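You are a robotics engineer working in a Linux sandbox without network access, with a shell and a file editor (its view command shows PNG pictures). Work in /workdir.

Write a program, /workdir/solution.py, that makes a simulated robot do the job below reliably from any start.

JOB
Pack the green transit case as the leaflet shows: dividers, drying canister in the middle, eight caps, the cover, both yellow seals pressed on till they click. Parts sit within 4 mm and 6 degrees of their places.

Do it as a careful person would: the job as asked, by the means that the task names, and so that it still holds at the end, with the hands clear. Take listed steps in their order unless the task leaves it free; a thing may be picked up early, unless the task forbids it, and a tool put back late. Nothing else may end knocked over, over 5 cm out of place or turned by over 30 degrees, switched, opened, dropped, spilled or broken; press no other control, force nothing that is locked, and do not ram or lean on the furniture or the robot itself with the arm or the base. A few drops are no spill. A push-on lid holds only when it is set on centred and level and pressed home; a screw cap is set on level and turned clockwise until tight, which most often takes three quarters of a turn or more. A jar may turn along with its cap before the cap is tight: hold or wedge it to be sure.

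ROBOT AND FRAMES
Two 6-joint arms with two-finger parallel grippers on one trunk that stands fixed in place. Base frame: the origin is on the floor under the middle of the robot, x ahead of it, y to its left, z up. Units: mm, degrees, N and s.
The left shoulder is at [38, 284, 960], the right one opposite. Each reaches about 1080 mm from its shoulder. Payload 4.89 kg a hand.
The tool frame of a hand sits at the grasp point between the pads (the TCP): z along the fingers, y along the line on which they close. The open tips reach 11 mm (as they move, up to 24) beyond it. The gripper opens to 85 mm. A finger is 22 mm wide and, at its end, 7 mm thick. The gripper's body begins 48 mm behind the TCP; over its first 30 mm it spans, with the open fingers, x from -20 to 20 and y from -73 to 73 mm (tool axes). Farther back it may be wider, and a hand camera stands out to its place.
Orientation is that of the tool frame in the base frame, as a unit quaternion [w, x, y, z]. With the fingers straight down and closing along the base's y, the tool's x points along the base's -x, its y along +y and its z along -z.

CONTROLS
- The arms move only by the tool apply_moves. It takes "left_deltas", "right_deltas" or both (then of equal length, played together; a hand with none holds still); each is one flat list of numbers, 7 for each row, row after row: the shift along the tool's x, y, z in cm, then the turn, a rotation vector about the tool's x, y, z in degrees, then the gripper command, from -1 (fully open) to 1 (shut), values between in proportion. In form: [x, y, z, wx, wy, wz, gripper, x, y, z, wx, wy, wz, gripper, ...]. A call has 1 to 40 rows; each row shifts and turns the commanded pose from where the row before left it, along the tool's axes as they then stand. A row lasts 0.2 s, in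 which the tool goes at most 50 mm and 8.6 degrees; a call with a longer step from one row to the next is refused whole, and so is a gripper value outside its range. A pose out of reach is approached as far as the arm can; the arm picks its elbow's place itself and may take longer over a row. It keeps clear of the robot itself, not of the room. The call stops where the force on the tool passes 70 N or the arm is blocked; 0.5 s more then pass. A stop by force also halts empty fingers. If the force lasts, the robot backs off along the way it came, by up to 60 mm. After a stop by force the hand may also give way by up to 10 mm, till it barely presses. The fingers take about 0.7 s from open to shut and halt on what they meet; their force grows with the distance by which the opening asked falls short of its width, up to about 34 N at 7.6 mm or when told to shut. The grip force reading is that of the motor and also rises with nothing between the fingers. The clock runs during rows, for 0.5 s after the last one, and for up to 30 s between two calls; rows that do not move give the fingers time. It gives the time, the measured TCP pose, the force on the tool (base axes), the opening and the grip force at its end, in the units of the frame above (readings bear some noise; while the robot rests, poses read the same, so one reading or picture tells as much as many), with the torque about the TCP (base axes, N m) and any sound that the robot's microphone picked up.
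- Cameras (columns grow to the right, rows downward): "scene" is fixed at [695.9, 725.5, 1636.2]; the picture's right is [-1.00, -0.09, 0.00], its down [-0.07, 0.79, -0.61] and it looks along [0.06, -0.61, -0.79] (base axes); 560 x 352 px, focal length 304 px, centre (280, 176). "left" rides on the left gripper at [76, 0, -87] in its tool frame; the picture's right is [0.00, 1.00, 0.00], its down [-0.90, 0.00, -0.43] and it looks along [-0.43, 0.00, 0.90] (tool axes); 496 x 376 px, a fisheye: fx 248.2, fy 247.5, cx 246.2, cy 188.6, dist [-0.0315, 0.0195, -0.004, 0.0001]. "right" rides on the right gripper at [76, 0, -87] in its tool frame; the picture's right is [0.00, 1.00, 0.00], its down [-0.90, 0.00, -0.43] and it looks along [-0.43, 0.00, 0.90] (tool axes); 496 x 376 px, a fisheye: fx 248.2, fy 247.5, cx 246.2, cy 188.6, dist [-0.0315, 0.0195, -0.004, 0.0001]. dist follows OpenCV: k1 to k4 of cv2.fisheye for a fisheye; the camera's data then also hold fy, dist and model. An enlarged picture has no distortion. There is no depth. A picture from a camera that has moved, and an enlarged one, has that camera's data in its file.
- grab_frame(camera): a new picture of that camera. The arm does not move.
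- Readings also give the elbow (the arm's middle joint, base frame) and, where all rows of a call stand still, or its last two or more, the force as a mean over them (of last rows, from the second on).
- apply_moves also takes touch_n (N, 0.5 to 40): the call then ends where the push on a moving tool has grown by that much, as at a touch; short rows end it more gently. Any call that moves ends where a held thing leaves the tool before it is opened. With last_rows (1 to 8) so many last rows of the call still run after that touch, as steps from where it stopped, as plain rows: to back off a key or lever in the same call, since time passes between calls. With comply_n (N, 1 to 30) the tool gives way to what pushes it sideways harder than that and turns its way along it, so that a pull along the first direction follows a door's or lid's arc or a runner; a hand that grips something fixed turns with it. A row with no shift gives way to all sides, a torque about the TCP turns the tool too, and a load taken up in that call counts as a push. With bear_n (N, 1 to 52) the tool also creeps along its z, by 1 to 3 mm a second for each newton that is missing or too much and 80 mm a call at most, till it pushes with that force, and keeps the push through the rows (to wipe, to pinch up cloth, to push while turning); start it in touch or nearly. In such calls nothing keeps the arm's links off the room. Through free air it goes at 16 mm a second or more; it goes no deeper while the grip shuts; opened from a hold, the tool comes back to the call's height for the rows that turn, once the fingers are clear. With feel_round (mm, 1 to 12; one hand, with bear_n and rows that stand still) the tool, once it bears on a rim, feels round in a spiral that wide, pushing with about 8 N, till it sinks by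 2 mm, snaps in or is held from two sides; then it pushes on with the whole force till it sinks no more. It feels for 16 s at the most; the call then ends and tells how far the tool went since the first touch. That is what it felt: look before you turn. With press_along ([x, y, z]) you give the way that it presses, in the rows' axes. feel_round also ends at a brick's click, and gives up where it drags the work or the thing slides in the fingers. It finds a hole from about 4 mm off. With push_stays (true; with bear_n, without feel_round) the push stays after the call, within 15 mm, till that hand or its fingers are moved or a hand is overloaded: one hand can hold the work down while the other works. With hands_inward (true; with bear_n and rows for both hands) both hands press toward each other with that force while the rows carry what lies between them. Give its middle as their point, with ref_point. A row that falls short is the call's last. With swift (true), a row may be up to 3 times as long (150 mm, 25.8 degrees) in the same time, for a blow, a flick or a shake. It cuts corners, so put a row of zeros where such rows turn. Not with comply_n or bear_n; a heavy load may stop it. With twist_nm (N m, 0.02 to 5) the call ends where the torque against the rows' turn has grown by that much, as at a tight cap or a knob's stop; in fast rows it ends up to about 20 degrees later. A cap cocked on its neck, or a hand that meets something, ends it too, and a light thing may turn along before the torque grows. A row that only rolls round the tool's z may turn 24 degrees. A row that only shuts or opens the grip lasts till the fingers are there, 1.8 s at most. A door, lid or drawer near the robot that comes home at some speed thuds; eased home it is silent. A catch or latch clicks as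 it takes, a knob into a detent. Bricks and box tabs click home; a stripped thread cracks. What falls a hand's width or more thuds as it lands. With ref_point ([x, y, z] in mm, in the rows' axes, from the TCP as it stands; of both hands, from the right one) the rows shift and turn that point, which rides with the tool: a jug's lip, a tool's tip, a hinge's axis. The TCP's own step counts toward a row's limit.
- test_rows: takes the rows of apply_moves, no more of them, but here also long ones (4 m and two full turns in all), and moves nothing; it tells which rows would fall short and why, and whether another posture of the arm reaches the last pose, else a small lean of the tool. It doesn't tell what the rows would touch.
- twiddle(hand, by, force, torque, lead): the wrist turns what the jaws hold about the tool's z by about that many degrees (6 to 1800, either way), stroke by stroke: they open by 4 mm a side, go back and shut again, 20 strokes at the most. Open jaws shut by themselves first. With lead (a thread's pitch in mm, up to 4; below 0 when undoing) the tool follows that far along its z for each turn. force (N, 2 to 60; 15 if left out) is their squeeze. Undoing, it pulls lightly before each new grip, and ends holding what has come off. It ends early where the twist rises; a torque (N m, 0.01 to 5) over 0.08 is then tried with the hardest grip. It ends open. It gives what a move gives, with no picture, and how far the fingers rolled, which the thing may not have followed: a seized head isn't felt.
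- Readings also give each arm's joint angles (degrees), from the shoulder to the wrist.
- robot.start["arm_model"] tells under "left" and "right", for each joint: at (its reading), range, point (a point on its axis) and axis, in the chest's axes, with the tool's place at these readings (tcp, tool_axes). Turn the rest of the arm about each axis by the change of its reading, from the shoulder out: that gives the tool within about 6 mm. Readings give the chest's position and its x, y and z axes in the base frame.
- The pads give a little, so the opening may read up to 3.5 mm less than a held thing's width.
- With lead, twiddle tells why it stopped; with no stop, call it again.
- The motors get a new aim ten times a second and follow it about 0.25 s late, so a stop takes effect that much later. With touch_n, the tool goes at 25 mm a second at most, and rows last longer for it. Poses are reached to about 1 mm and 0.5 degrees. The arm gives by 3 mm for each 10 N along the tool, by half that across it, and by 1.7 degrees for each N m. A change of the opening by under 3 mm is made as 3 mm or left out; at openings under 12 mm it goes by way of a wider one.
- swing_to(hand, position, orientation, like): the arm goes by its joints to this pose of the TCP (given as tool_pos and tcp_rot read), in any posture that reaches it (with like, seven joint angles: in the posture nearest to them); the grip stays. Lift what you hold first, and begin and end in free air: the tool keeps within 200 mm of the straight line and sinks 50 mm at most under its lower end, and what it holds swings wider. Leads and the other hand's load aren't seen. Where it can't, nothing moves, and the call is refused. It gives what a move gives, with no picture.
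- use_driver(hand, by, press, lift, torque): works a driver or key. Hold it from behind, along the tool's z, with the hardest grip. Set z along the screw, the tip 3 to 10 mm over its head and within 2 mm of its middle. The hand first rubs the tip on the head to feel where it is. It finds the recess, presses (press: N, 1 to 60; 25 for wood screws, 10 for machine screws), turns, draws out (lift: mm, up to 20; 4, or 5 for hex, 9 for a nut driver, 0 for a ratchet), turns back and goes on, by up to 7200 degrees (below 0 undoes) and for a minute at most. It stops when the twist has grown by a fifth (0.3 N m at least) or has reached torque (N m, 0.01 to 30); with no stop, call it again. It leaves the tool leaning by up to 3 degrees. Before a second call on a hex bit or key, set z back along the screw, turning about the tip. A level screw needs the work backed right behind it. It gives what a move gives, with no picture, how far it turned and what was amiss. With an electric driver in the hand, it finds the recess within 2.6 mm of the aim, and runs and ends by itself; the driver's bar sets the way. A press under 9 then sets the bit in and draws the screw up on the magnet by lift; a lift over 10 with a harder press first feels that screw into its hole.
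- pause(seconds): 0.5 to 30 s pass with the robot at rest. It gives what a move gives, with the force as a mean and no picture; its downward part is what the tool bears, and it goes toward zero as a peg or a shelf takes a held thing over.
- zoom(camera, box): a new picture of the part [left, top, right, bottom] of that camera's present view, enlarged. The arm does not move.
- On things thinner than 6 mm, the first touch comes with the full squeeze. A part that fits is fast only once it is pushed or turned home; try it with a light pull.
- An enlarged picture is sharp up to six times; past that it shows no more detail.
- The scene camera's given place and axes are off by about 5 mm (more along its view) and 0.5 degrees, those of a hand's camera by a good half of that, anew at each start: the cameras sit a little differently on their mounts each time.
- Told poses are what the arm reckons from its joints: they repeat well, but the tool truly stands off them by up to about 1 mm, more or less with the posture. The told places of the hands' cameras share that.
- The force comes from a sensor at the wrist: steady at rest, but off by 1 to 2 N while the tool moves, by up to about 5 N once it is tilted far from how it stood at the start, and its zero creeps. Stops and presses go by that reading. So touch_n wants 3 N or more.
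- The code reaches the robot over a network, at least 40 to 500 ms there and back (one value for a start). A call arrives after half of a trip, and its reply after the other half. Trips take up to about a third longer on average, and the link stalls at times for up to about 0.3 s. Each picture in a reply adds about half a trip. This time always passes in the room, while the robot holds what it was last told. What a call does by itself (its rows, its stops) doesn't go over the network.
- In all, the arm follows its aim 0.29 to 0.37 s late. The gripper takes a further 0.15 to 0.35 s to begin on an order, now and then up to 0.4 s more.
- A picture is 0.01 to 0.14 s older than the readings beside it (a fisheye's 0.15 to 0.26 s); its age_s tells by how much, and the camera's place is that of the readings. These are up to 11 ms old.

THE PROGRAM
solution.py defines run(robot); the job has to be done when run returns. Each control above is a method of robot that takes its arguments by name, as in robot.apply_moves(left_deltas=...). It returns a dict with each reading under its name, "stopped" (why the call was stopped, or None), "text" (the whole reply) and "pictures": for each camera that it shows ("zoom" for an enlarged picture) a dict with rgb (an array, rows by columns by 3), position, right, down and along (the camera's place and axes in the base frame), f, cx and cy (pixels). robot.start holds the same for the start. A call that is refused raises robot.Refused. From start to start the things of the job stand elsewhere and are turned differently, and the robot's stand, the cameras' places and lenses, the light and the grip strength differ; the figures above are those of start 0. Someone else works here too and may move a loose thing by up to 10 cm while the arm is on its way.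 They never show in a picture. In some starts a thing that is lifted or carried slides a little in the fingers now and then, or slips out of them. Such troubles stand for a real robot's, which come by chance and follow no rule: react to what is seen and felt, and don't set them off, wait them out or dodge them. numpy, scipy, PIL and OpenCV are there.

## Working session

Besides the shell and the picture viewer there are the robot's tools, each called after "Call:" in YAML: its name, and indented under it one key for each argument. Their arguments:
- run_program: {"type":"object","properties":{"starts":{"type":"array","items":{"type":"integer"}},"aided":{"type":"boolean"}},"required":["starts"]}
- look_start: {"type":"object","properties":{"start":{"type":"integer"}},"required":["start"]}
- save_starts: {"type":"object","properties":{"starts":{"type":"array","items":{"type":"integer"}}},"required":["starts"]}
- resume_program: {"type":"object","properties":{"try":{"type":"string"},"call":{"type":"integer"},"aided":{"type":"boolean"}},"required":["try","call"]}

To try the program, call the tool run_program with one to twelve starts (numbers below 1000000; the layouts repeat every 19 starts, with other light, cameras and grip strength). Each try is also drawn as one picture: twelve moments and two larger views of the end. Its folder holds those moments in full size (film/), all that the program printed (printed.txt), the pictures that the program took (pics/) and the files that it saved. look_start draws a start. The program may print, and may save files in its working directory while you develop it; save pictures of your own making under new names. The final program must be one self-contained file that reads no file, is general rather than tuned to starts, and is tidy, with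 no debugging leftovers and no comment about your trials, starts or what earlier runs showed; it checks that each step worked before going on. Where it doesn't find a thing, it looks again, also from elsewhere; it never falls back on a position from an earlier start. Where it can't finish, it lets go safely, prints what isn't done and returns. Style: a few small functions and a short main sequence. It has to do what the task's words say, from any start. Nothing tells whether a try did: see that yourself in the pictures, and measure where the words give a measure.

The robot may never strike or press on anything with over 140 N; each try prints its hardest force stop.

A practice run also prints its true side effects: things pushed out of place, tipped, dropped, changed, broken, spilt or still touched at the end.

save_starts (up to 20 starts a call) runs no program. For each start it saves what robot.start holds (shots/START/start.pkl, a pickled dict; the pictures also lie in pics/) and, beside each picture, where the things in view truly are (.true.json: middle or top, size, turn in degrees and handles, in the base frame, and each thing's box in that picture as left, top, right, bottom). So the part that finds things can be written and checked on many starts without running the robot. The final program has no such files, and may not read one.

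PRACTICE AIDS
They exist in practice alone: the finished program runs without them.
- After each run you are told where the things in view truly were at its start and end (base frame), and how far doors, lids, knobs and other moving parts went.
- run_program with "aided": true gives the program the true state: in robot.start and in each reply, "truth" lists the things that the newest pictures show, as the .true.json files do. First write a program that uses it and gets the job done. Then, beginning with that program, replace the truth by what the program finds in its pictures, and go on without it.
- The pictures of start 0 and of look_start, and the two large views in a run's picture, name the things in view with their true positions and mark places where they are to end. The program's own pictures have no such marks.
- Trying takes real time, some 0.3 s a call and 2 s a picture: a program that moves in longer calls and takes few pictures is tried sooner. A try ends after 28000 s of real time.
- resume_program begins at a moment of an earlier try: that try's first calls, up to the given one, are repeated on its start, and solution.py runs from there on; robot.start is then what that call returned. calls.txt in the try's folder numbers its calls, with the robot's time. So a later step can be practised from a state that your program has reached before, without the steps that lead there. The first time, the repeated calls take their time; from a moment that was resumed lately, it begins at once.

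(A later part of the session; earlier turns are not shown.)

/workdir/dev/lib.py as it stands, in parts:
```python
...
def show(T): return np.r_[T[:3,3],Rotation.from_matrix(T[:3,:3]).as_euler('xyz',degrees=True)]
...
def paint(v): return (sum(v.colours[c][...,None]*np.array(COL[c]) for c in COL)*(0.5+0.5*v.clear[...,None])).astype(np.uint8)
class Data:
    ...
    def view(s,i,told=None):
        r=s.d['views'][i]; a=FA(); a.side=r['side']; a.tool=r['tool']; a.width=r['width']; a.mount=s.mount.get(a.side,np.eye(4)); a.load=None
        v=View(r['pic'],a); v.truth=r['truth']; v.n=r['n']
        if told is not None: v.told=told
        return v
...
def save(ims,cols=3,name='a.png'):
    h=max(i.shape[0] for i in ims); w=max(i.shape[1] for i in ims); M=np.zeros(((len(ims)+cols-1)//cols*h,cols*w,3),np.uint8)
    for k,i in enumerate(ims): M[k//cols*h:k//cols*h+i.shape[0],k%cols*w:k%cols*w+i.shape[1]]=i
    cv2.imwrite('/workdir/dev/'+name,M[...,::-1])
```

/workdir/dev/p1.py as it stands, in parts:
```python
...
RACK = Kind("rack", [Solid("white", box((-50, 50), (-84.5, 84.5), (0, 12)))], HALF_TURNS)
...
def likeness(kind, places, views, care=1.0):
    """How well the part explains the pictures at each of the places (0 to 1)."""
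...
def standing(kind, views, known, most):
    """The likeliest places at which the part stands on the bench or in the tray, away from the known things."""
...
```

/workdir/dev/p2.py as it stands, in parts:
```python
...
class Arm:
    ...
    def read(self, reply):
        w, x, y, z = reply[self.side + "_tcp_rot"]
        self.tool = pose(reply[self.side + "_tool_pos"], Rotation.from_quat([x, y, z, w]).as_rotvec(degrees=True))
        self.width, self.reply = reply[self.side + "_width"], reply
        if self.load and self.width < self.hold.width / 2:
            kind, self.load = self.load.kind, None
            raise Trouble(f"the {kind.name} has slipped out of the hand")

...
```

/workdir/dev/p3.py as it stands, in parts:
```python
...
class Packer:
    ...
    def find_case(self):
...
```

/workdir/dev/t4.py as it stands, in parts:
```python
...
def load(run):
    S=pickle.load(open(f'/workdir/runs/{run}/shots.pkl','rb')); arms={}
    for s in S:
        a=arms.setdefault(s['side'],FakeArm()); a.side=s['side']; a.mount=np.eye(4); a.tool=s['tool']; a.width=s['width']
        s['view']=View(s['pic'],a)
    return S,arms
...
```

```bash
cd /workdir/dev; cat p3.py; cat wrap.py; cat mk.sh; cat lib.py; cat t12.py
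```

```text
# ---------------------------------------------------------------- the job

class Packer:
    def __init__(self, robot):
        self.arms = [Arm(robot, "right"), Arm(robot, "left")]
        self.case = self.rack = None
        self.loose, self.packed = [], []    # the things on the bench; the steps of the leaflet that are done
        self.views, self.first_views = [], []
        self.lost = None                    # where the part that was last reached for had been

    def contents(self):
        return [Thing(kind, self.case.place @ seat) for kind, seat in self.packed if self.case.kind is CASE or kind is SEAL]

    def things(self):
        return [self.case, self.rack, *self.contents(), *self.loose]

    def other(self, arm):
        return self.arms[arm is self.arms[0]]

    def holder(self):
        return next((arm for arm in self.arms if arm.load), None)

    def missing(self, kind):
        at_hand = [t.kind for t in self.loose] + [arm.load.kind for arm in self.arms if arm.load]
        return [k for k, _ in LEAFLET[len(self.packed):]].count(kind) - at_hand.count(kind)

    # ------------------------------------------------------------ finding the things

    def survey(self, shift):
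        """Picture the whole bench."""
        self.views = []
        for arm in self.arms:
            arm.park()
        for arm in self.arms:
            for y in (50, 260, 470):
                view = arm.look(np.array([790 + shift, -arm.inward * y, BENCH]), 460)
                if arm.load:
                    view.clear = view.without(arm.load.kind.solids, arm.held().place)
                self.views.append(view)
            arm.park()

    def find_case(self):
        covered = self.case and (self.case.kind is CLOSED or self.holder() and self.holder().load.kind is COVER)
        kind, last = (self.case.kind, [self.case.place]) if self.case else (CASE, [])
        cases = best_fits(kind, last + standing(kind, self.views, [] if covered else find(COVER, self.views, []), 4), self.views)
        if not cases:
            raise Trouble("the case is not to be seen")
        if last and cases[0].place[:3, 0] @ last[0][:3, 0] < 0:
            cases[0].place = cases[0].place @ pose(turn=180 * UP)
        self.case = cases[0]

    def calibrate(self):
        """Work out how each camera sits on its hand, from pictures of the case taken all round."""
        for arm in self.arms:
            views = arm.look_round(self.case.middle()) + [v for v in self.views if v.arm is arm]
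            for _ in range(2):
                self.case.place, quality = fit(CASE, self.case.place, views, [3, 3, 0, 0, 0, 3], calibrate=arm)
            if quality < 0.45:
                self.case = None
                raise Trouble("the case does not look the same from all sides")

    def find_parts(self):
        """Find the parts as they were set out."""
        places = standing(RACK, self.views, [self.case], 3)
        racks = best_fits(FULL_RACK, [p @ pose(turn=a * UP) for p in places for a in HALF_TURNS], self.views)
        if not racks:
            raise Trouble("the rack with the dividers is not to be seen")
        self.rack, self.first_views = Thing(RACK, racks[0].place), self.views
        self.loose = [Thing(kind, self.rack.place @ slot) for kind, slot in SLOTS]
        for kind in (COVER, CANISTER, CAP, SEAL):
            self.loose += find(kind, self.views, self.things(), self.missing(kind))

    def search(self, kind):
        """Find a part that has been moved or has fallen, looking closely at the likeliest places."""
        known = self.things()
        places = np.reshape(standing(kind, self.views, known[:1] + known[2:], 2)
                            + fallen(kind, self.views, self.first_views, known, 3), (-1, 4, 4))
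        places = best_apart(kind, places, likeness(kind, places, self.views), 3)
        for place in places + ([self.lost.place] if self.lost and self.lost.kind is kind else []):
            views = self.arms[int(place[1, 3] > 0)].look_round(moved(place, kind.middle))
            trials, scores = climb(kind, np.repeat([place], 1, 0), views, (10, 10, 7, 7, 5, 5, 3, 3, 2))
            place, quality = fit(kind, trials[scores.argmax()], views, [4, 4, 4, 6, 6, 6], (8, 5, 3, 2, 2))
            thing = Thing(kind, right_way_up(kind, place, views))
            if quality > 0.4 and all(t.distance(thing.middle()) > 0 for t in known):
                return self.loose.append(thing)

    def take_stock(self, attempt):
        self.survey(40 * np.sin(2 * attempt))
        self.find_case()
        if not self.rack:
            self.calibrate()
            self.find_parts()
        for kind in dict.fromkeys(kind for kind, _ in LEAFLET):
            for _ in range(self.missing(kind)):
                self.search(kind)

    # ------------------------------------------------------------ picking up

    def stopovers(self, kind):
        """Ways to set the part down on a free spot near both arms: standing, or lying with its top toward them."""
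        ring = lathe((5, 0), (25, 0), (50, 0), (70, 0))
        spots = sorted(box(range(620, 800, 20), range(-300, 301, 20), (BENCH,)), key=lambda p: np.hypot(p[0] - 660, p[1]))
        for spot in spots:
            if (np.max([v.shows("bench", spot + ring) for v in self.views], axis=0).min() > 0.5
                    and all(t.distance(spot + ring + 10 * UP, filled=True).min() > 10 for t in self.things())):
                return [pose(spot), pose(spot + kind.corners[:, 0].max() * UP, (0, -90, 0)) @ pose(-kind.middle)]
        return []

    def grasp(self, arm, thing, hold):
        """Go down to the part, correcting its place from the hand's camera, and shut the fingers on it."""
        kind, arm.opening = thing.kind, hold.width + 22
        tool = thing.place @ hold.tool
        arm.travel(tool @ pose(UP * (CARRY + TIP - tool[2, 3]) / tool[2, 2]))
        for back in (28, 0, None):
            thing.place, quality = fit(kind, thing.place, [arm.look()], [3, 3, 0, 0, 0, 2], pivot=pose(thing.middle()))
            if quality < 0.2:
                raise Trouble(f"the {kind.name} is not where it was")
            if back is not None:
                arm.go(thing.place @ hold.tool @ pose(-back * UP), touch_n=6)
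                if apart(arm.tool, thing.place @ hold.tool) > back + 4:
                    raise Trouble(f"the hand touched something on its way down to the {kind.name}")
        arm.grip(0)
        if not -min(4.5, hold.width / 2) < arm.width - hold.width < 3:
            arm.grip(hold.width + 22)
            raise Trouble(f"the fingers did not close on the {kind.name}")
        arm.load, arm.hold, arm.origin = Thing(kind, np.linalg.inv(arm.tool) @ thing.place), hold, thing.place

    def fetch(self, kind, seat):
        """Pick up a part of this kind so that it can go into the seat, by way of a stopover if need be."""
        for _ in range(4):
            choice = [t for t in self.loose if t.kind is kind]
            if not choice:
                raise Trouble(f"no {kind.name} is to be seen")
            thing = self.lost = min(choice, key=lambda t: apart(t.place, self.case.place))
            targets = [self.case.place @ seat] + (self.stopovers(kind) if kind.round else [])
            self.loose.remove(thing)
            for target in targets:
                if way := plan(self.arms, thing, Thing(kind, target), self.things(), self.views):
                    break
            else:
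                raise Trouble(f"no hand can take the {kind.name} to its place")
            self.other(way.arm).park()
            self.grasp(way.arm, Thing(kind, way.source), way.hold)
            if target is targets[0]:
                return
            way.arm.set_down(way.goal)
            self.loose.append(Thing(kind, way.goal))
        raise Trouble(f"the {kind.name} cannot be brought into a fitting grip")

    # ------------------------------------------------------------ putting in

    def watch(self, arm, place):
        """Bring the other hand's camera to where it sees the held part and the case from the side."""
        helper, kind = self.other(arm), arm.load.kind
        point, hand = place[:3, 3] + kind.mouth * UP, moved(arm.tool, hand_points(0))
        open_side, enough = (place[:3, 0], 1) if kind is SEAL else (place[:3, 1], 0.6)

        def merit(tool):
            room = np.linalg.norm(moved(tool, hand_points(85))[::4, None] - hand[::4], axis=2).min()
            return min(room, 90) + 70 * min(abs(unit(moved(tool, EYE) - point) @ open_side), enough)

        helper.opening = 85
        with suppress(Trouble):
            helper.travel(max((helper.viewing(point, 310, roll, 55, swing)
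                               for swing in (0, -20, 20, -40, 40) for roll in (-110, 110)), key=merit))
        arm.read(helper.reply)

    def measure(self, arm):
        """Update the places of the case and of the part in the hand, from both hands' cameras."""
        own, side, kind = arm.look(), self.other(arm).look(), arm.load.kind

        def fit_case(views, slack=(2, 2, 0, 0, 0, 1.5)):
            return fit(self.case.kind, self.case.place, views, slack, hiders=[arm.held(), *self.contents()])

        def fit_load(views, slack=(3, 0.4, 3, 0.5, 4, 0.5), slide=np.eye(4)):
            pads = arm.tool @ pose(14 * UP)
            return fit(kind, pads @ slide @ np.linalg.inv(pads) @ arm.held().place, views, slack, pivot=pads)

        anchor = fit_load if kind is COVER else fit_case
        side.clear = side.without(fingers(arm.width), arm.tool, 1)
        side.told = anchor([own])[0] @ np.linalg.inv(anchor([side], (2, 2, 2, 0.3, 0.5, 0.5))[0]) @ side.told
        place, quality = fit_load([own, side])
        if quality < 0.45:
            slides = [pose(z * UP, (0, turn, 0)) for z in (0, 7) for turn in (0, -10, 10, -20, 20)]
            place, quality = max((fit_load([own, side], slide=slide) for slide in slides), key=lambda f: f[1])
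        arm.load.place = np.linalg.inv(arm.tool) @ place
        place, case_quality = fit_case([own, side])
        if case_quality < 0.35:
            raise Trouble("the case is not where it was")
        self.case.place = place
        if quality < 0.2:
            raise Trouble(f"the {kind.name} has shifted in the hand")

    def press(self, arm, thing):
        """Press the part home with the shut fingertips, a seal till it clicks. Tells whether it is home."""
        tip = np.array([np.clip(-80 * arm.tool[2, 0], -11, 11), 0, TIP])
        goal = pose(moved(thing.place, 2 * thing.kind.middle) - moved(arm.tool, tip)) @ arm.tool
        arm.grip(0)
        gap = arm.lower(goal, thing.kind.mouth)
        for force in (28, 36, 44) if thing.kind is SEAL else (12,):
            if not arm.clicks and gap > -3:
                gap = arm.push(goal, force)
        arm.go(arm.aloft(arm.tool))
        return arm.clicks or abs(gap) < 3

    def put(self, arm, kind, seat):
        """Put the part in the hand into its seat."""
        _, place = easiest(arm, Thing(kind, self.case.place @ seat), arm.hold, 12, self.things())
        turned, arm.clicks = np.linalg.inv(self.case.place) @ place, 0

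        def goal(shift=(0, 0, 0)):
            return self.case.place @ turned @ pose(shift) @ np.linalg.inv(arm.load.place)

        arm.travel(arm.aloft(goal()))
        self.watch(arm, place)
        self.measure(arm)
        for shift in ((0, 0, 0), (1.3, 0, 0), (-1.3, 0, 0), (0, 1.3, 0), (0, -1.3, 0)):
            arm.go(raised(goal(), kind.mouth + 10))
            self.measure(arm)
            gap = arm.lower(goal(shift), kind.mouth)
            if gap > 9 and kind.round:
                gap = arm.push(goal(), 12, feel_round=4)
            if gap < 9:
                break
        else:
            raise Trouble(f"the {kind.name} does not go into its place")
        arm.release()
        self.lost = Thing(kind, self.case.place @ seat)
        if (kind is SEAL or gap > 3) and not self.press(arm, self.lost):
            raise Trouble(f"the {kind.name} is not home")

    def pack(self, kind, seat):
        """Do one step of the leaflet, taking stock anew after any trouble."""
        for attempt in range(6):
            try:
                if attempt or not self.rack:
                    self.take_stock(attempt)
                if not self.holder():
                    self.fetch(kind, seat)
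                self.put(self.holder(), kind, seat)
            except Trouble as trouble:
                print(f"Trying again: {trouble}.")
            else:
                self.packed.append((kind, seat))
                self.case.kind = CLOSED if kind in (COVER, SEAL) else CASE
                return True

    def leave(self):
        """Put back what is still in a hand and take the hands away."""
        for arm in self.arms:
            with suppress(Trouble):
                if arm.load:
                    self.other(arm).park()
                    arm.set_down(arm.origin)
            with suppress(Trouble):
                arm.park()


def run(robot):
    packer = Packer(robot)
    for kind, seat in LEAFLET:
        if not packer.pack(kind, seat):
            break
    packer.leave()
    left = [kind.name for kind, _ in LEAFLET[len(packer.packed):]]
    print("Not packed: " + ", ".join(left) if left else "The case is packed and sealed.")


# ======================= DEV ONLY
import pickle, time, traceback, sys, functools
np.set_printoptions(precision=1, suppress=True, linewidth=200)
LOG = []; STATE = dict(n=0, t=0, truth=[], pics=0)
def log(*a): LOG.append('%d t%.0f ' % (STATE['n'], STATE['t']) + ' '.join(str(x) for x in a))
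def show(T): return np.r_[T[:3, 3], Rotation.from_matrix(T[:3, :3]).as_euler('xyz', degrees=True)]
NAME = {CASE: 'transit case', CLOSED: 'transit case', COVER: 'transit case cover', BROWN: 'brown divider', WHITE: 'white divider', CAP: 'white-banded cap', CANISTER: 'drying canister', SEAL: 'yellow seal'}
def vs_truth(kind, place):
    c = moved(place, kind.middle); L = [t for t in STATE['truth'] if t['name'] == NAME.get(kind)]
    if not L: return ''
    t = min(L, key=lambda t: np.linalg.norm(np.array(t['centre']) - c))
    d = c - t['centre']
    if kind in (CASE, CLOSED): d[2] = 0
    return 'err %s yaw %s tilt %s' % (d, t['yaw'], t['tilt'])
class Spy:
    def __init__(s, r): s.r = r; s.start = r.start; s.Refused = r.Refused; STATE['truth'] = r.start.get('truth', [])
    def __getattr__(s, name):
        def f(**k):
            r = getattr(s.r, name)(**k); STATE['n'] += 1; STATE['t'] = r.get('t', STATE['t'])
            if r.get('truth'): STATE['truth'] = r['truth']
            if name != 'grab_frame':
                side = 'left' if 'left_deltas' in k else 'right'
                o = {a: b for a, b in k.items() if 'deltas' not in a and a != 'press_along'}
                extra = [w for w in r['text'].replace('\n', '. ').split('. ') if any(x in w for x in ('sound', 'click', 'thud', 'short', 'reach', 'heard', 'slid', 'felt', 'left the'))]
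                if o or r['stopped'] or extra:
                    log('   ', side[0], o, np.array(r[side + '_tool_pos']), 'F', np.array(r[side + '_contact_force']), 'M', r[side + '_torque'], 'w', r[side + '_width'], (r['stopped'] or '')[:70], extra or '')
            return r
        return f
VIEWS = []; FITS = []
_vi = View.__init__
def vi(self, picture, arm, *a, **k):
    _vi(self, picture, arm, *a, **k); self.id = len(VIEWS)
    VIEWS.append(dict(n=STATE['n'], pic=picture, side=arm.side, tool=arm.tool, width=arm.width, truth=STATE['truth']))
View.__init__ = vi
_fit = fit
def fit(kind, place, views, slack, *a, **k):
    T, q = _fit(kind, place, views, slack, *a, **k)
    FITS.append(dict(n=STATE['n'], kind=[n for n, v in globals().items() if v is kind][0], start=place, end=T, q=q, slack=slack, a=a, pivot=k.get('pivot'),
                     views=[(v.id, v.told, v.arm.mount) for v in views], hiders=[([n for n, v in globals().items() if v is t.kind][0], t.place) for t in k.get('hiders', ())]))
    if len(views) < 5 or k.get('calibrate'):
        log('  fit#%d' % (len(FITS) - 1), kind.name, [v.id for v in views], 'q%.2f' % q, 'd', show(np.linalg.inv(place) @ T), 'yaw%.1f' % show(T)[5], vs_truth(kind, T))
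    return T, q
_plan = plan
def plan(arms, thing, target, *a, **k):
    r = _plan(arms, thing, target, *a, **k)
    if r: log('PLAN', thing.kind.name, show(thing.place), r.arm.side, 'tilt', round(np.degrees(np.arctan2(r.hold.tool[0, 2], -r.hold.tool[2, 2]))), 'w', r.hold.width, 'roll', round(r.arm.roll(r.source @ r.hold.tool)), round(r.arm.roll(r.goal @ r.hold.tool)), 'to', r.goal[:3, 3], 'cost %.1f' % r.cost)
    else: log('NOPLAN', thing.kind.name, show(thing.place), show(target.place))
    return r
for _n in ('lower', 'push'):
    def _w(self, *a, _f=getattr(Arm, _n), _n=_n, **k):
        g = _f(self, *a, **k); log('  ' + _n.upper(), 'gap %.1f' % g); return g
    setattr(Arm, _n, _w)
_search = Packer.search
def search(self, kind):
    log('SEARCH', kind.name, 'truth', [(t['centre'], t['yaw'], t['tilt']) for t in STATE['truth'] if t['name'] == NAME[kind]])
    n = len(self.loose); _search(self, kind)
    log('SEARCH', 'found ' + str(show(self.loose[-1].place)) + vs_truth(kind, self.loose[-1].place) if len(self.loose) > n else 'failed')
Packer.search = search
_ti = Trouble.__init__
def ti(self, *a): _ti(self, *a); log('TROUBLE', *a)
Trouble.__init__ = ti
_ts = Packer.take_stock
def ts(self, *a, **k):
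    try: return _ts(self, *a, **k)
    finally:
        for t in self.loose: log(' stock', t.kind.name, show(t.place), vs_truth(t.kind, t.place))
Packer.take_stock = ts
_grip = Arm.grip
def grip(self, o):
    _grip(self, o); log('  grip', o, 'w', self.width, 'F', np.array(self.reply[self.side + '_contact_force']))
Arm.grip = grip
_run = run
def run(robot):
    t0 = time.process_time()
    try: _run(Spy(robot))
    except Exception: log(traceback.format_exc()); print(traceback.format_exc()[-300:])
    finally:
        log('cpu', round(time.process_time() - t0))
        open('log.txt', 'w').write('\n'.join(LOG) + '\n'); pickle.dump(dict(views=VIEWS, fits=FITS), open('data.pkl', 'wb'))
#!/bin/bash
cd /workdir/dev; cat p1.py p2.py p3.py > sol.py
if [ "$1" = final ]; then cp sol.py ../solution.py; else cat sol.py wrap.py > ../solution.py; fi
python3 -c "import sys; sys.path.insert(0,'/workdir'); import solution" && wc -l sol.py
import pickle,sys,time
exec(open('/workdir/dev/p1.py').read()+open('/workdir/dev/p2.py').read())
np.set_printoptions(precision=2,suppress=True,linewidth=200)
NAME={CASE:'transit case',COVER:'transit case cover',BROWN:'brown divider',WHITE:'white divider',CAP:'white-banded cap',CANISTER:'drying canister',SEAL:'yellow seal'}
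def show(T): return np.r_[T[:3,3],Rotation.from_matrix(T[:3,:3]).as_euler('xyz',degrees=True)]
class FA: pass
COL={'bench':(90,130,200),'green':(40,130,40),'white':(255,255,255),'black':(0,0,0),'orange':(255,60,0),'yellow':(255,255,0)}
def paint(v): return (sum(v.colours[c][...,None]*np.array(COL[c]) for c in COL)*(0.5+0.5*v.clear[...,None])).astype(np.uint8)
class Data:
    def __init__(s,run):
        s.d=pickle.load(open(f'/workdir/runs/{run}/data.pkl','rb')); s.fits=s.d['fits']; s.mount={}
        for f in s.fits:
            for i,t,m in f['views']: s.mount[s.d['views'][i]['side']]=m
    def view(s,i,told=None):
        r=s.d['views'][i]; a=FA(); a.side=r['side']; a.tool=r['tool']; a.width=r['width']; a.mount=s.mount.get(a.side,np.eye(4)); a.load=None
        v=View(r['pic'],a); v.truth=r['truth']; v.n=r['n']
        if told is not None: v.told=told
        return v
    def draw(s,k,scale=4,half=60,place=None):
        f=s.fits[k]; kind=globals()[f['kind']]; place=f['end'] if place is None else place
        return [overlay(kind,place,s.view(i,t),scale,half,[Thing(globals()[n],p) for n,p in f['hiders']]) for i,t,m in f['views']]
def overlay(kind,place,v,scale=4,half=60,hiders=(),painted=False):
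    c=v.pixels(moved(place,kind.middle)).round().astype(int); o=c-half
    src=paint(v) if painted else v.lens['rgb']
    im=cv2.warpAffine(src,np.array([[scale,0,-o[0]*scale],[0,scale,-o[1]*scale]],float),(2*half*scale,2*half*scale),flags=cv2.INTER_CUBIC)
    im=np.clip(255*(im/255.)**0.7,0,255).astype(np.uint8)
    mask=np.min([v.clear,*(v.without(t.kind.solids,t.place) for t in hiders)],axis=0)
    e=outline(kind,place,v,mask,2)
    for r in e:
        p=v.pixels(moved(place,r[:3])); ok=r[7]>0 and abs((p-r[3:5])@r[5:7])<1.2
        cv2.circle(im,tuple(((p-o)*scale).round().astype(int).tolist()),1,(0,255,0) if ok else (255,0,0),-1)
    return im
def save(ims,cols=3,name='a.png'):
    h=max(i.shape[0] for i in ims); w=max(i.shape[1] for i in ims); M=np.zeros(((len(ims)+cols-1)//cols*h,cols*w,3),np.uint8)
    for k,i in enumerate(ims): M[k//cols*h:k//cols*h+i.shape[0],k%cols*w:k%cols*w+i.shape[1]]=i
    cv2.imwrite('/workdir/dev/'+name,M[...,::-1])
exec(open('/workdir/dev/lib.py').read()+open('/workdir/dev/p3.py').read())
import pickle
class R: pass
for run in sys.argv[1:]:
    D=Data(run); r=R(); r.start=pickle.load(open('/workdir/shots/%s/start.pkl'%run.split('start')[1],'rb'))
    P=Packer(r); P.views=[D.view(i) for i in range(6)]; t=time.time()
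    P.find_case(); P.find_parts()
    truth=[x for v in P.views for x in v.truth]
    out=[]
    for th in [P.case]+P.loose:
        L=[x for x in truth if x['name']==NAME[th.kind]]
        out.append('%s %.1f'%(th.kind.name[:3],min([np.linalg.norm(np.array(x['centre'])[:2]-th.middle()[:2]) for x in L],default=-1)))
    print(run,round(time.time()-t),len(P.loose),' '.join(out))
    t=time.time(); out=[]
    for kind,seat in LEAFLET:
        th=min([x for x in P.loose if x.kind is kind],key=lambda t:apart(t.place,P.case.place)); tg=[P.case.place@seat]+(P.stopovers(kind) if kind.round else []); P.loose.remove(th)
        for n,g in enumerate(tg):
            w=plan(P.arms,th,Thing(kind,g),P.things(),P.views)
            if w: break
        out.append('XXX' if not w else '%s%s%d(%.0f)'%('VIA'*n,w.arm.side[0],round(np.degrees(np.arctan2(w.hold.tool[0,2],-w.hold.tool[2,2]))),w.cost))
        P.packed.append((kind,seat)); P.case.kind=CLOSED if kind in (COVER,SEAL) else CASE
    print('   ',round(time.time()-t),' '.join(out),flush=True)
```

```bash
cd /workdir/runs; ls -d 01*; grep -n -E "PLAN|TROUBLE|SEARCH" 011_start33/log.txt | tail -20 | cut -c1-260; echo; grep -n -A14 "SEARCH found" 011_start33/log.txt | tail -40 | cut -c1-260
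```

```text
010_start15
010_start29
011_start15
011_start16
011_start17
011_start18
011_start20
011_start23
011_start26
011_start30
011_start32
011_start33
257:324 t858 SEARCH cap truth [([752.0, -92.0, 785.0], 86.0, 0), ([728.0, -388.0, 758.0], 134.0, 90), ([784.0, -147.0, 785.0], -103.0, 0), ([838.0, -113.0, 785.0], 57.0, 0), ([740.0, -136.0, 785.0], -74.0, 0), ([805.0, -60.0, 785.0], 44.0, 0), ([762.0, -47.0, 
261:351 t951 SEARCH found [ 699.4 -413.9  759.8   91.2   19.7  134.3]err [-0.7  0.9  1. ] yaw 134.0 tilt 90
266:351 t951 PLAN cap [ 699.4 -413.9  759.8   91.2   19.7  134.3] right tilt -58 w 14.5 roll 137 116 to [849.1 -68.4 746. ] cost 34.6
268:352 t957 TROUBLE the right arm was stopped on its way
269:367 t991 SEARCH cap truth [([752.0, -92.0, 785.0], 86.0, 0), ([728.0, -388.0, 758.0], 134.0, 90), ([784.0, -147.0, 785.0], -103.0, 0), ([838.0, -113.0, 785.0], 57.0, 0), ([740.0, -136.0, 785.0], -74.0, 0), ([805.0, -60.0, 785.0], 44.0, 0), ([762.0, -47.0, 
272:385 t1061 SEARCH found [ 699.4 -414.   760.1   91.9   31.5  134.8]err [-0.6  0.8  1. ] yaw 134.0 tilt 90
277:385 t1061 PLAN cap [ 699.4 -414.   760.1   91.9   31.5  134.8] right tilt 42 w 14.5 roll -27 -66 to [848.8 -68.4 746. ] cost 32.3
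279:386 t1067 TROUBLE the right arm was stopped on its way
280:401 t1101 SEARCH cap truth [([752.0, -92.0, 785.0], 86.0, 0), ([728.0, -388.0, 758.0], 134.0, 90), ([784.0, -147.0, 785.0], -103.0, 0), ([838.0, -113.0, 785.0], 57.0, 0), ([740.0, -136.0, 785.0], -74.0, 0), ([805.0, -60.0, 785.0], 44.0, 0), ([762.0, -47.0,
282:410 t1146 SEARCH found [ 699.5 -414.   759.8   91.8   46.3  135.1]err [-0.5  0.8  1. ] yaw 134.0 tilt 90
287:410 t1146 PLAN cap [ 699.5 -414.   759.8   91.8   46.3  135.1] right tilt 42 w 14.5 roll -28 -66 to [849.1 -68.4 746. ] cost 31.0
289:411 t1151 TROUBLE the right arm was stopped on its way
290:426 t1186 SEARCH cap truth [([752.0, -92.0, 785.0], 86.0, 0), ([728.0, -388.0, 758.0], 134.0, 90), ([784.0, -147.0, 785.0], -103.0, 0), ([838.0, -113.0, 785.0], 57.0, 0), ([740.0, -136.0, 785.0], -74.0, 0), ([805.0, -60.0, 785.0], 44.0, 0), ([762.0, -47.0,
295:462 t1309 SEARCH found [ 699.3 -413.9  759.9   91.3   31.9  134.5]err [-0.8  0.9  1.2] yaw 134.0 tilt 90
300:462 t1309 PLAN cap [ 699.3 -413.9  759.9   91.3   31.9  134.5] right tilt 42 w 14.5 roll -27 -66 to [849.2 -68.4 746. ] cost 31.7
302:463 t1314 TROUBLE the right arm was stopped on its way
303:478 t1348 SEARCH cap truth [([752.0, -92.0, 785.0], 86.0, 0), ([728.0, -388.0, 758.0], 134.0, 90), ([784.0, -147.0, 785.0], -103.0, 0), ([838.0, -113.0, 785.0], 57.0, 0), ([740.0, -136.0, 785.0], -74.0, 0), ([805.0, -60.0, 785.0], 44.0, 0), ([762.0, -47.0,
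305:487 t1395 SEARCH found [ 699.3 -414.1  760.2   91.4   35.2  134.7]err [-0.8  0.8  1.4] yaw 134.0 tilt 90
310:487 t1395 PLAN cap [ 699.3 -414.1  760.2   91.4   35.2  134.7] right tilt -58 w 14.5 roll 138 116 to [848.8 -68.2 746. ] cost 32.0
312:488 t1401 TROUBLE the right arm was stopped on its way

274-385 t1061  stock seal [ 873.2 -415.1  740.     0.     0.     0.1] err [1.2 0.9 0. ] yaw 26.0 tilt 0
275-385 t1061  stock seal [ 808.5 -529.1  740.     0.     0.     0. ] err [ -63.5 -113.1    0. ] yaw 26.0 tilt 0
276-385 t1061  stock cap [ 699.4 -414.   760.1   91.9   31.5  134.8] err [-0.6  0.8  1. ] yaw 134.0 tilt 90
277-385 t1061 PLAN cap [ 699.4 -414.   760.1   91.9   31.5  134.8] right tilt 42 w 14.5 roll -27 -66 to [848.8 -68.4 746. ] cost 32.3
278-386 t1067     r {} [ 769.7 -270.   887.5] F [ 1.4 -0.1  1.9] M [0.06, 0.07, -0.09] w 36.4  ['right hand out of reach, approached as far as the arm can: row 15 (row 15: joint 3 at its end (1 is at the shoulder); short by 25.0 mm and 0.0 degrees)']
279-386 t1067 TROUBLE the right arm was stopped on its way
280-401 t1101 SEARCH cap truth [([752.0, -92.0, 785.0], 86.0, 0), ([728.0, -388.0, 758.0], 134.0, 90), ([784.0, -147.0, 785.0], -103.0, 0), ([838.0, -113.0, 785.0], 57.0, 0), ([740.0, -136.0, 785.0], -74.0, 0), ([805.0, -60.0, 785.0], 44.0, 0), ([762.0, -47.0,
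281-410 t1146   fit#226 cap [161, 162, 163, 164] q0.90 d [-0.4  1.6 -0.5  3.3 -0.2  0.2] yaw135.1 err [-0.5  0.8  1. ] yaw 134.0 tilt 90
282:410 t1146 SEARCH found [ 699.5 -414.   759.8   91.8   46.3  135.1]err [-0.5  0.8  1. ] yaw 134.0 tilt 90
283-410 t1146  stock cover [798.4 325.4 740.    0.    0.  162.8] err [-0.6  1.4 -0.6] yaw 163.0 tilt 0
284-410 t1146  stock seal [ 873.2 -415.1  740.     0.     0.     0.1] err [1.2 0.9 0. ] yaw 26.0 tilt 0
285-410 t1146  stock seal [ 808.5 -529.1  740.     0.     0.     0. ] err [ -63.5 -113.1    0. ] yaw 26.0 tilt 0
286-410 t1146  stock cap [ 699.5 -414.   759.8   91.8   46.3  135.1] err [-0.5  0.8  1. ] yaw 134.0 tilt 90
287-410 t1146 PLAN cap [ 699.5 -414.   759.8   91.8   46.3  135.1] right tilt 42 w 14.5 roll -28 -66 to [849.1 -68.4 746. ] cost 31.0
288-411 t1151     r {} [ 772.2 -272.8  887.8] F [ 1.6 -0.6  1.9] M [0.09, 0.08, -0.14] w 36.8  ['right hand out of reach, approached as far as the arm can: row 15 (row 15: joint 3 at its end (1 is at the shoulder); short by 25.0 mm and 0.0 degrees)']
289-411 t1151 TROUBLE the right arm was stopped on its way
290-426 t1186 SEARCH cap truth [([752.0, -92.0, 785.0], 86.0, 0), ([728.0, -388.0, 758.0], 134.0, 90), ([784.0, -147.0, 785.0], -103.0, 0), ([838.0, -113.0, 785.0], 57.0, 0), ([740.0, -136.0, 785.0], -74.0, 0), ([805.0, -60.0, 785.0], 44.0, 0), ([762.0, -47.0,
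291-435 t1233   fit#236 cap [171, 172, 173, 174] q0.15 d [ 1.   2.5 -3.5 12.2 -5.4  0. ] yaw94.7 err [250.2 186.9  15. ] yaw 57.0 tilt 0
292-444 t1259   fit#237 cap [175, 176, 177, 178] q0.17 d [ 2.3  0.6 -9.   2.9 -2.7  0.2] yaw127.8 err [275.8 151.4  -2.4] yaw 44.0 tilt 0
293-453 t1284   fit#238 cap [179, 180, 181, 182] q0.09 d [ 0.7 -2.6 -1.9  0.9  3.7 -0.2] yaw149.3 err [253.9  12.   18.1] yaw 57.0 tilt 0
294-462 t1309   fit#239 cap [183, 184, 185, 186] q0.91 d [ 0.   2.4 -0.9  4.9 -0.8  3. ] yaw134.5 err [-0.8  0.9  1.2] yaw 134.0 tilt 90
295:462 t1309 SEARCH found [ 699.3 -413.9  759.9   91.3   31.9  134.5]err [-0.8  0.9  1.2] yaw 134.0 tilt 90
296-462 t1309  stock cover [798.4 325.4 740.    0.    0.  162.8] err [-0.6  1.4 -0.6] yaw 163.0 tilt 0
297-462 t1309  stock seal [ 873.2 -415.1  740.     0.     0.     0.1] err [1.2 0.9 0. ] yaw 26.0 tilt 0
298-462 t1309  stock seal [ 808.5 -529.1  740.     0.     0.     0. ] err [ -63.5 -113.1    0. ] yaw 26.0 tilt 0
299-462 t1309  stock cap [ 699.3 -413.9  759.9   91.3   31.9  134.5] err [-0.8  0.9  1.2] yaw 134.0 tilt 90
300-462 t1309 PLAN cap [ 699.3 -413.9  759.9   91.3   31.9  134.5] right tilt 42 w 14.5 roll -27 -66 to [849.2 -68.4 746. ] cost 31.7
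301-463 t1314     r {} [ 772.5 -271.4  887. ] F [ 1.1 -0.8  1.7] M [0.1, 0.03, -0.11] w 36.4  ['right hand out of reach, approached as far as the arm can: row 15 (row 15: joint 3 at its end (1 is at the shoulder); short by 23.0 mm and 0.0 degrees)']
302-463 t1314 TROUBLE the right arm was stopped on its way
303-478 t1348 SEARCH cap truth [([752.0, -92.0, 785.0], 86.0, 0), ([728.0, -388.0, 758.0], 134.0, 90), ([784.0, -147.0, 785.0], -103.0, 0), ([838.0, -113.0, 785.0], 57.0, 0), ([740.0, -136.0, 785.0], -74.0, 0), ([805.0, -60.0, 785.0], 44.0, 0), ([762.0, -47.0,
304-487 t1395   fit#249 cap [193, 194, 195, 196] q0.91 d [-0.5  1.2 -0.9  3.9 -0.9 -0.1] yaw134.7 err [-0.8  0.8  1.4] yaw 134.0 tilt 90
305:487 t1395 SEARCH found [ 699.3 -414.1  760.2   91.4   35.2  134.7]err [-0.8  0.8  1.4] yaw 134.0 tilt 90
306-487 t1395  stock cover [798.4 325.4 740.    0.    0.  162.8] err [-0.6  1.4 -0.6] yaw 163.0 tilt 0
307-487 t1395  stock seal [ 873.2 -415.1  740.     0.     0.     0.1] err [1.2 0.9 0. ] yaw 26.0 tilt 0
308-487 t1395  stock seal [ 808.5 -529.1  740.     0.     0.     0. ] err [ -63.5 -113.1    0. ] yaw 26.0 tilt 0
309-487 t1395  stock cap [ 699.3 -414.1  760.2   91.4   35.2  134.7] err [-0.8  0.8  1.4] yaw 134.0 tilt 90
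310-487 t1395 PLAN cap [ 699.3 -414.1  760.2   91.4   35.2  134.7] right tilt -58 w 14.5 roll 138 116 to [848.8 -68.2 746. ] cost 32.0
311-488 t1401     r {} [ 816.8 -320.2  891.8] F [-0.1  0.3  1.4] M [-0.06, -0.04, 0.05] w 36.0  ['right hand out of reach, approached as far as the arm can: row 17 (row 17: joint 3 at its end (1 is at the shoulder); short by 16.0 mm and 0.0 degrees)']
312-488 t1401 TROUBLE the right arm was stopped on its way
313-489 t1406 cpu 215
```

```bash
cd /workdir/runs; sed -n 345,362p 011_start33/calls.txt | cut -c1-400; ls 011_start33; cat 011_start33/printed.txt | head -20
```

```text
345 935.9 s apply_moves
346 936.1 s grab_frame
347 940.6 s apply_moves
348 940.9 s grab_frame
349 944.9 s apply_moves
350 945.2 s grab_frame
351 951.0 s apply_moves
352 957.1 s apply_moves
353 961.9 s apply_moves
354 966.8 s apply_moves
355 967.0 s grab_frame
356 970.0 s apply_moves
357 970.3 s grab_frame
358 973.2 s apply_moves
359 973.5 s grab_frame
360 976.7 s apply_moves
361 980.7 s apply_moves
362 981.0 s grab_frame
calls.txt
data.pkl
film
film.png
log.txt
pics
printed.txt
solution.py
Trying again: the cap has slipped out of the hand.
Trying again: no cap is to be seen.
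Trying again: the right arm was stopped on its way.
Trying again: the right arm was stopped on its way.
Trying again: the right arm was stopped on its way.
Trying again: the right arm was stopped on its way.
Trying again: the right arm was stopped on its way.
Not packed: cap, cover, seal, seal
```

```bash
cd /workdir/runs; grep -n -A22 "PLAN seal" 011_start15/log.txt | tail -30 | cut -c1-330; grep -h "PLAN" 011_*/log.txt | awk '{print $NF, $4, $5}' | sort -n | awk '{k=$2; c[k]=c[k]" "$1} END{for(k in c) print k, c[k]}'
```

```text
333:476 t1216 PLAN seal [ 850.8 -394.7  740.     0.     0.    -0. ] right tilt 45 w 16.5 roll 7 54 to [869.9  60.  798. ] cost 19.0
334-479 t1228   fit#252 seal [191] q0.83 d [ 1.  -0.4  0.   0.   0.   0. ] yaw-15.0 err [-70.3   2.7   0. ] yaw 175.0 tilt 0
335-480 t1235     r {'touch_n': 6} [ 815.3 -385.2  786.1] F [1.5 0.9 0.1] M [-0.03, 0.15, -0.1] w 38.8  
336-481 t1235   fit#253 seal [192] q0.84 d [-0.1 -0.5  0.   0.   0.   0. ] yaw-15.0 err [-70.6   2.2   0. ] yaw 175.0 tilt 0
337-482 t1238     r {'touch_n': 6} [ 834.6 -390.9  767. ] F [1.4 0.9 0.6] M [-0.01, 0.18, -0.1] w 38.8  
338-483 t1238   fit#254 seal [193] q0.62 d [-1.1  0.3  0.   0.   0.   0. ] yaw-15.0 err [-71.6   2.7   0. ] yaw 175.0 tilt 0
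339-484 t1239   grip 0 w 16.8 F [1.3 1.  0.5]
340-486 t1248     l {} [609.5 214.5 980.8] F [0.9 1.9 0.6] M [-0.27, 0.16, -0.12] w 85.2 stopped in row 16 (left hand): the arm was blocked (arm near the other ['left hand out of reach, approached as far as the arm can: row 16 (row 16: the arm would meet the other arm; short by 17.0 mm and 5.0 degrees)']
341-486 t1248 TROUBLE the left arm was stopped on its way
342-488 t1248   fit#255 closed case [194] q0.78 d [-2.2 -1.6  0.   0.   0.   0.1] yaw104.7 err [ 1.6 -1.7  0. ] yaw 105.0 tilt 0
343-488 t1248   fit#256 closed case [195] q0.87 d [-0.1  0.5  0.   0.  -0.   0.1] yaw104.7 err [-1.  -0.2  0. ] yaw 105.0 tilt 0
344-488 t1248   fit#257 seal [194, 195] q0.82 d [-0.4 -0.  -0.6  0.   1.4 -0. ] yaw-30.3 err [-53.6 457.4 123.5] yaw 175.0 tilt 0
345-488 t1248   fit#258 closed case [194, 195] q0.81 d [-2.2 -1.6  0.   0.   0.   0.1] yaw104.7 err [ 1.5 -1.7  0. ] yaw 105.0 tilt 0
346-491 t1250   fit#259 closed case [196] q0.81 d [ 0.6  0.3  0.   0.   0.  -0.1] yaw104.6 err [ 1.1 -1.3  0. ] yaw 105.0 tilt 0
347-491 t1250   fit#260 closed case [197] q0.75 d [ 0.5  1.2 -1.6  0.   0.1  0. ] yaw104.7 err [ 0.2 -1.5  0. ] yaw 105.0 tilt 0
348-491 t1250   fit#261 seal [196, 197] q0.81 d [ 1.1  0.  -0.1 -0.   5.5  0. ] yaw-30.1 err [-48.9 455.7  80.5] yaw 175.0 tilt 0
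349-491 t1250   fit#262 closed case [196, 197] q0.81 d [ 0.6  0.4  0.   0.   0.  -0.1] yaw104.6 err [ 1.  -1.3  0. ] yaw 105.0 tilt 0
350-492 t1254     r {'touch_n': 4} [854.3  69.  833.5] F [ 1.5 -0.1  0.8] M [0.0, 0.24, -0.19] w 16.8 stopped in row 13 (right hand): the force on the tool changed by as mu 
351-492 t1254   LOWER gap 9.9
352-493 t1261     r {'bear_n': 12, 'feel_round': 4} [854.6  68.1 824.5] F [ 1.7 -0.6  2.4] M [0.01, 0.18, -0.16] w 16.8 stopped in row 15 (right hand): it sank and bears again, or is held fr 
353-493 t1261   PUSH gap 0.9
354-494 t1262   grip 28.5 w 28.8 F [1.9 0.7 0.8]
355-495 t1263     r {} [854.6  68.5 826.5] F [1.8 0.8 0.5] M [0.05, 0.16, -0.13] w 28.8  ['right hand out of reach, approached as far as the arm can: row 1 (row 1: the arm would meet the other arm; short by 36.0 mm and 0.0 degrees)']
canister  0.2 0.3 0.3 0.3 0.3 0.4 0.8 1.9 2.2 2.6
cap  0.0 0.1 0.1 0.1 0.1 0.1 0.1 0.1 0.2 0.2 0.2 0.2 0.3 0.3 0.4 0.4 0.4 0.5 0.5 0.6 0.6 0.8 1.0 1.0 1.1 1.1 1.1 1.1 1.1 1.1 1.1 1.1 1.1 1.1 1.1 1.1 1.2 1.2 1.2 1.5 1.6 1.8 1.8 1.9 2.0 2.0 2.0 2.0 2.4 2.5 2.6 2.8 2.9 3.0 3.0 3.0 3.1 3.2 3.5 3.7 3.7 3.7 3.8 3.8 3.9 3.9 4.0 4.4 4.7 4.7 4.9 5.0 5.0 5.1 5.2 5.4 5.4 5.8 6.1 6.3 7.0 17.6 31.0 31.7 32.0 32.3 34.6
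brown  12.9 12.9 12.9 13.3 15.0 15.8 16.1 16.5 17.0 17.5 17.9 17.9 18.0 18.3 18.5 18.6 19.5 19.7 22.0 22.4
white  12.2 12.3 13.5 13.7 13.7 14.5 15.0 17.8 18.1 18.3 18.4 18.8 19.1 19.7 21.0 21.2 21.5 21.6 26.3 26.7
seal  1.5 1.5 2.1 2.2 2.3 2.5 2.5 3.1 4.6 6.7 8.0 9.5 9.9 10.4 19.0
cover  17.1 17.1 17.3 17.4 17.4 17.9 18.1 20.2 20.7 92.2] 92.2] 92.2] 92.2] 92.2] 92.3]
```

```bash
cd /workdir/runs; grep -H "TROUBLE" 00[89]_*/log.txt 01*/log.txt | cut -c1-140 | grep -v "stopped on its way" | head -60; ls
```

```text
008_start11/log.txt:154 t422 TROUBLE the case is not to be seen
008_start13/log.txt:314 t706 TROUBLE the seal has shifted in the hand
008_start14/log.txt:306 t657 TROUBLE the case is not to be seen
008_start2/log.txt:295 t737 TROUBLE the cover has shifted in the hand
008_start2/log.txt:348 t887 TROUBLE the seal is not where it was
008_start5/log.txt:285 t640 TROUBLE the cover is not where it was
008_start5/log.txt:302 t675 TROUBLE the case is not to be seen
010_start15/log.txt:74 t214 TROUBLE the brown divider is not home
011_start15/log.txt:190 t476 TROUBLE the cap has slipped out of the hand
011_start15/log.txt:316 t783 TROUBLE no cap is to be seen
011_start15/log.txt:368 t932 TROUBLE no cap is to be seen
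011_start15/log.txt:418 t1073 TROUBLE no cap is to be seen
011_start15/log.txt:498 t1267 TROUBLE the seal is not home
011_start23/log.txt:34 t101 TROUBLE the rack with the dividers is not to be seen
011_start23/log.txt:299 t754 TROUBLE no hand can take the cover to its place
011_start23/log.txt:324 t844 TROUBLE no hand can take the cover to its place
011_start23/log.txt:347 t922 TROUBLE no hand can take the cover to its place
011_start23/log.txt:370 t1004 TROUBLE no hand can take the cover to its place
011_start23/log.txt:393 t1085 TROUBLE no hand can take the cover to its place
011_start23/log.txt:416 t1165 TROUBLE no hand can take the cover to its place
011_start30/log.txt:34 t110 TROUBLE the rack with the dividers is not to be seen
011_start32/log.txt:258 t592 TROUBLE the cap has slipped out of the hand
011_start32/log.txt:317 t742 TROUBLE the cover has slipped out of the hand
011_start33/log.txt:240 t621 TROUBLE the cap has slipped out of the hand
011_start33/log.txt:308 t819 TROUBLE no cap is to be seen
002_start1
003_start6
004_start6
005_start6
006_start1
006_start13
006_start4
007_start1
007_start4
007_start7
008_start0
008_start10
008_start11
008_start12
008_start13
008_start14
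008_start2
008_start3
008_start5
008_start6
008_start8
008_start9
009_start15
009_start16
009_start17
009_start18
009_start20
009_start23
009_start26
009_start29
009_start30
009_start32
009_start33
009_start34
010_start15
010_start29
011_start15
011_start16
011_start17
011_start18
011_start20
011_start23
011_start26
011_start30
011_start32
011_start33
```

```bash
cd /workdir/dev; cat > t20.py <<'E'
exec(open('/workdir/dev/lib.py').read()+open('/workdir/dev/p3.py').read())
class R: pass
def packer(run,first=0):
    D=Data(run); r=R(); r.start=pickle.load(open('/workdir/shots/%d/start.pkl'%(int(run.split('start')[1])%19),'rb'))
    P=Packer(r); P.views=[D.view(i) for i in range(first,first+6)]; return D,P
if __name__=='__main__':
  for run in sys.argv[1:]:
    D,P=packer(run); P.find_case()
    truth={tuple(x['centre']):x for v in P.views for x in v.truth}.values()
    print([(t['name'],t['centre'],t['yaw']) for t in truth if 'rack' in t['name']])
    pl=standing(RACK,P.views,[P.case],8)
    for p,s in zip(pl,likeness(RACK,np.array(pl),P.views)): print(show(p),s)
    save([paint(v) for v in P.views]+[v.lens['rgb'] for v in P.views])
E
python3 t20.py 011_start30 011_start23
```

```text
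[]
[744.  72. 740.   0.   0.  90.] 0.8435013347196795
[744.  96. 740.   0.   0.  90.] 0.7838223104460018
[720.  72. 740.   0.   0.  78.] 0.7728053605277136
[768. 104. 740.   0.   0. 174.] 0.7675459370062866
[768.  48. 740.   0.   0.  12.] 0.7651794982112436
[768.  80. 740.   0.   0.   6.] 0.7355962965112215
[720.  96. 740.   0.   0.  96.] 0.7274299034077861
[688.  56. 740.   0.   0.   0.] 0.7123508376577873
[]
[872. 208. 740.   0.   0. 174.] 0.781282381984948
[872. 144. 740.   0.   0.   6.] 0.7812162968971142
[856. 176. 740.   0.   0.  96.] 0.7766897227302896
[832. 184. 740.   0.   0.  96.] 0.7665783347111076
[880. 168. 740.   0.   0.  12.] 0.7256728204194625
[808. 184. 740.   0.   0. 138.] 0.7042979371264295
[832. 160. 740.   0.   0.  66.] 0.7018308133540437
[824. 208. 740.   0.   0. 120.] 0.6958934782435882
```

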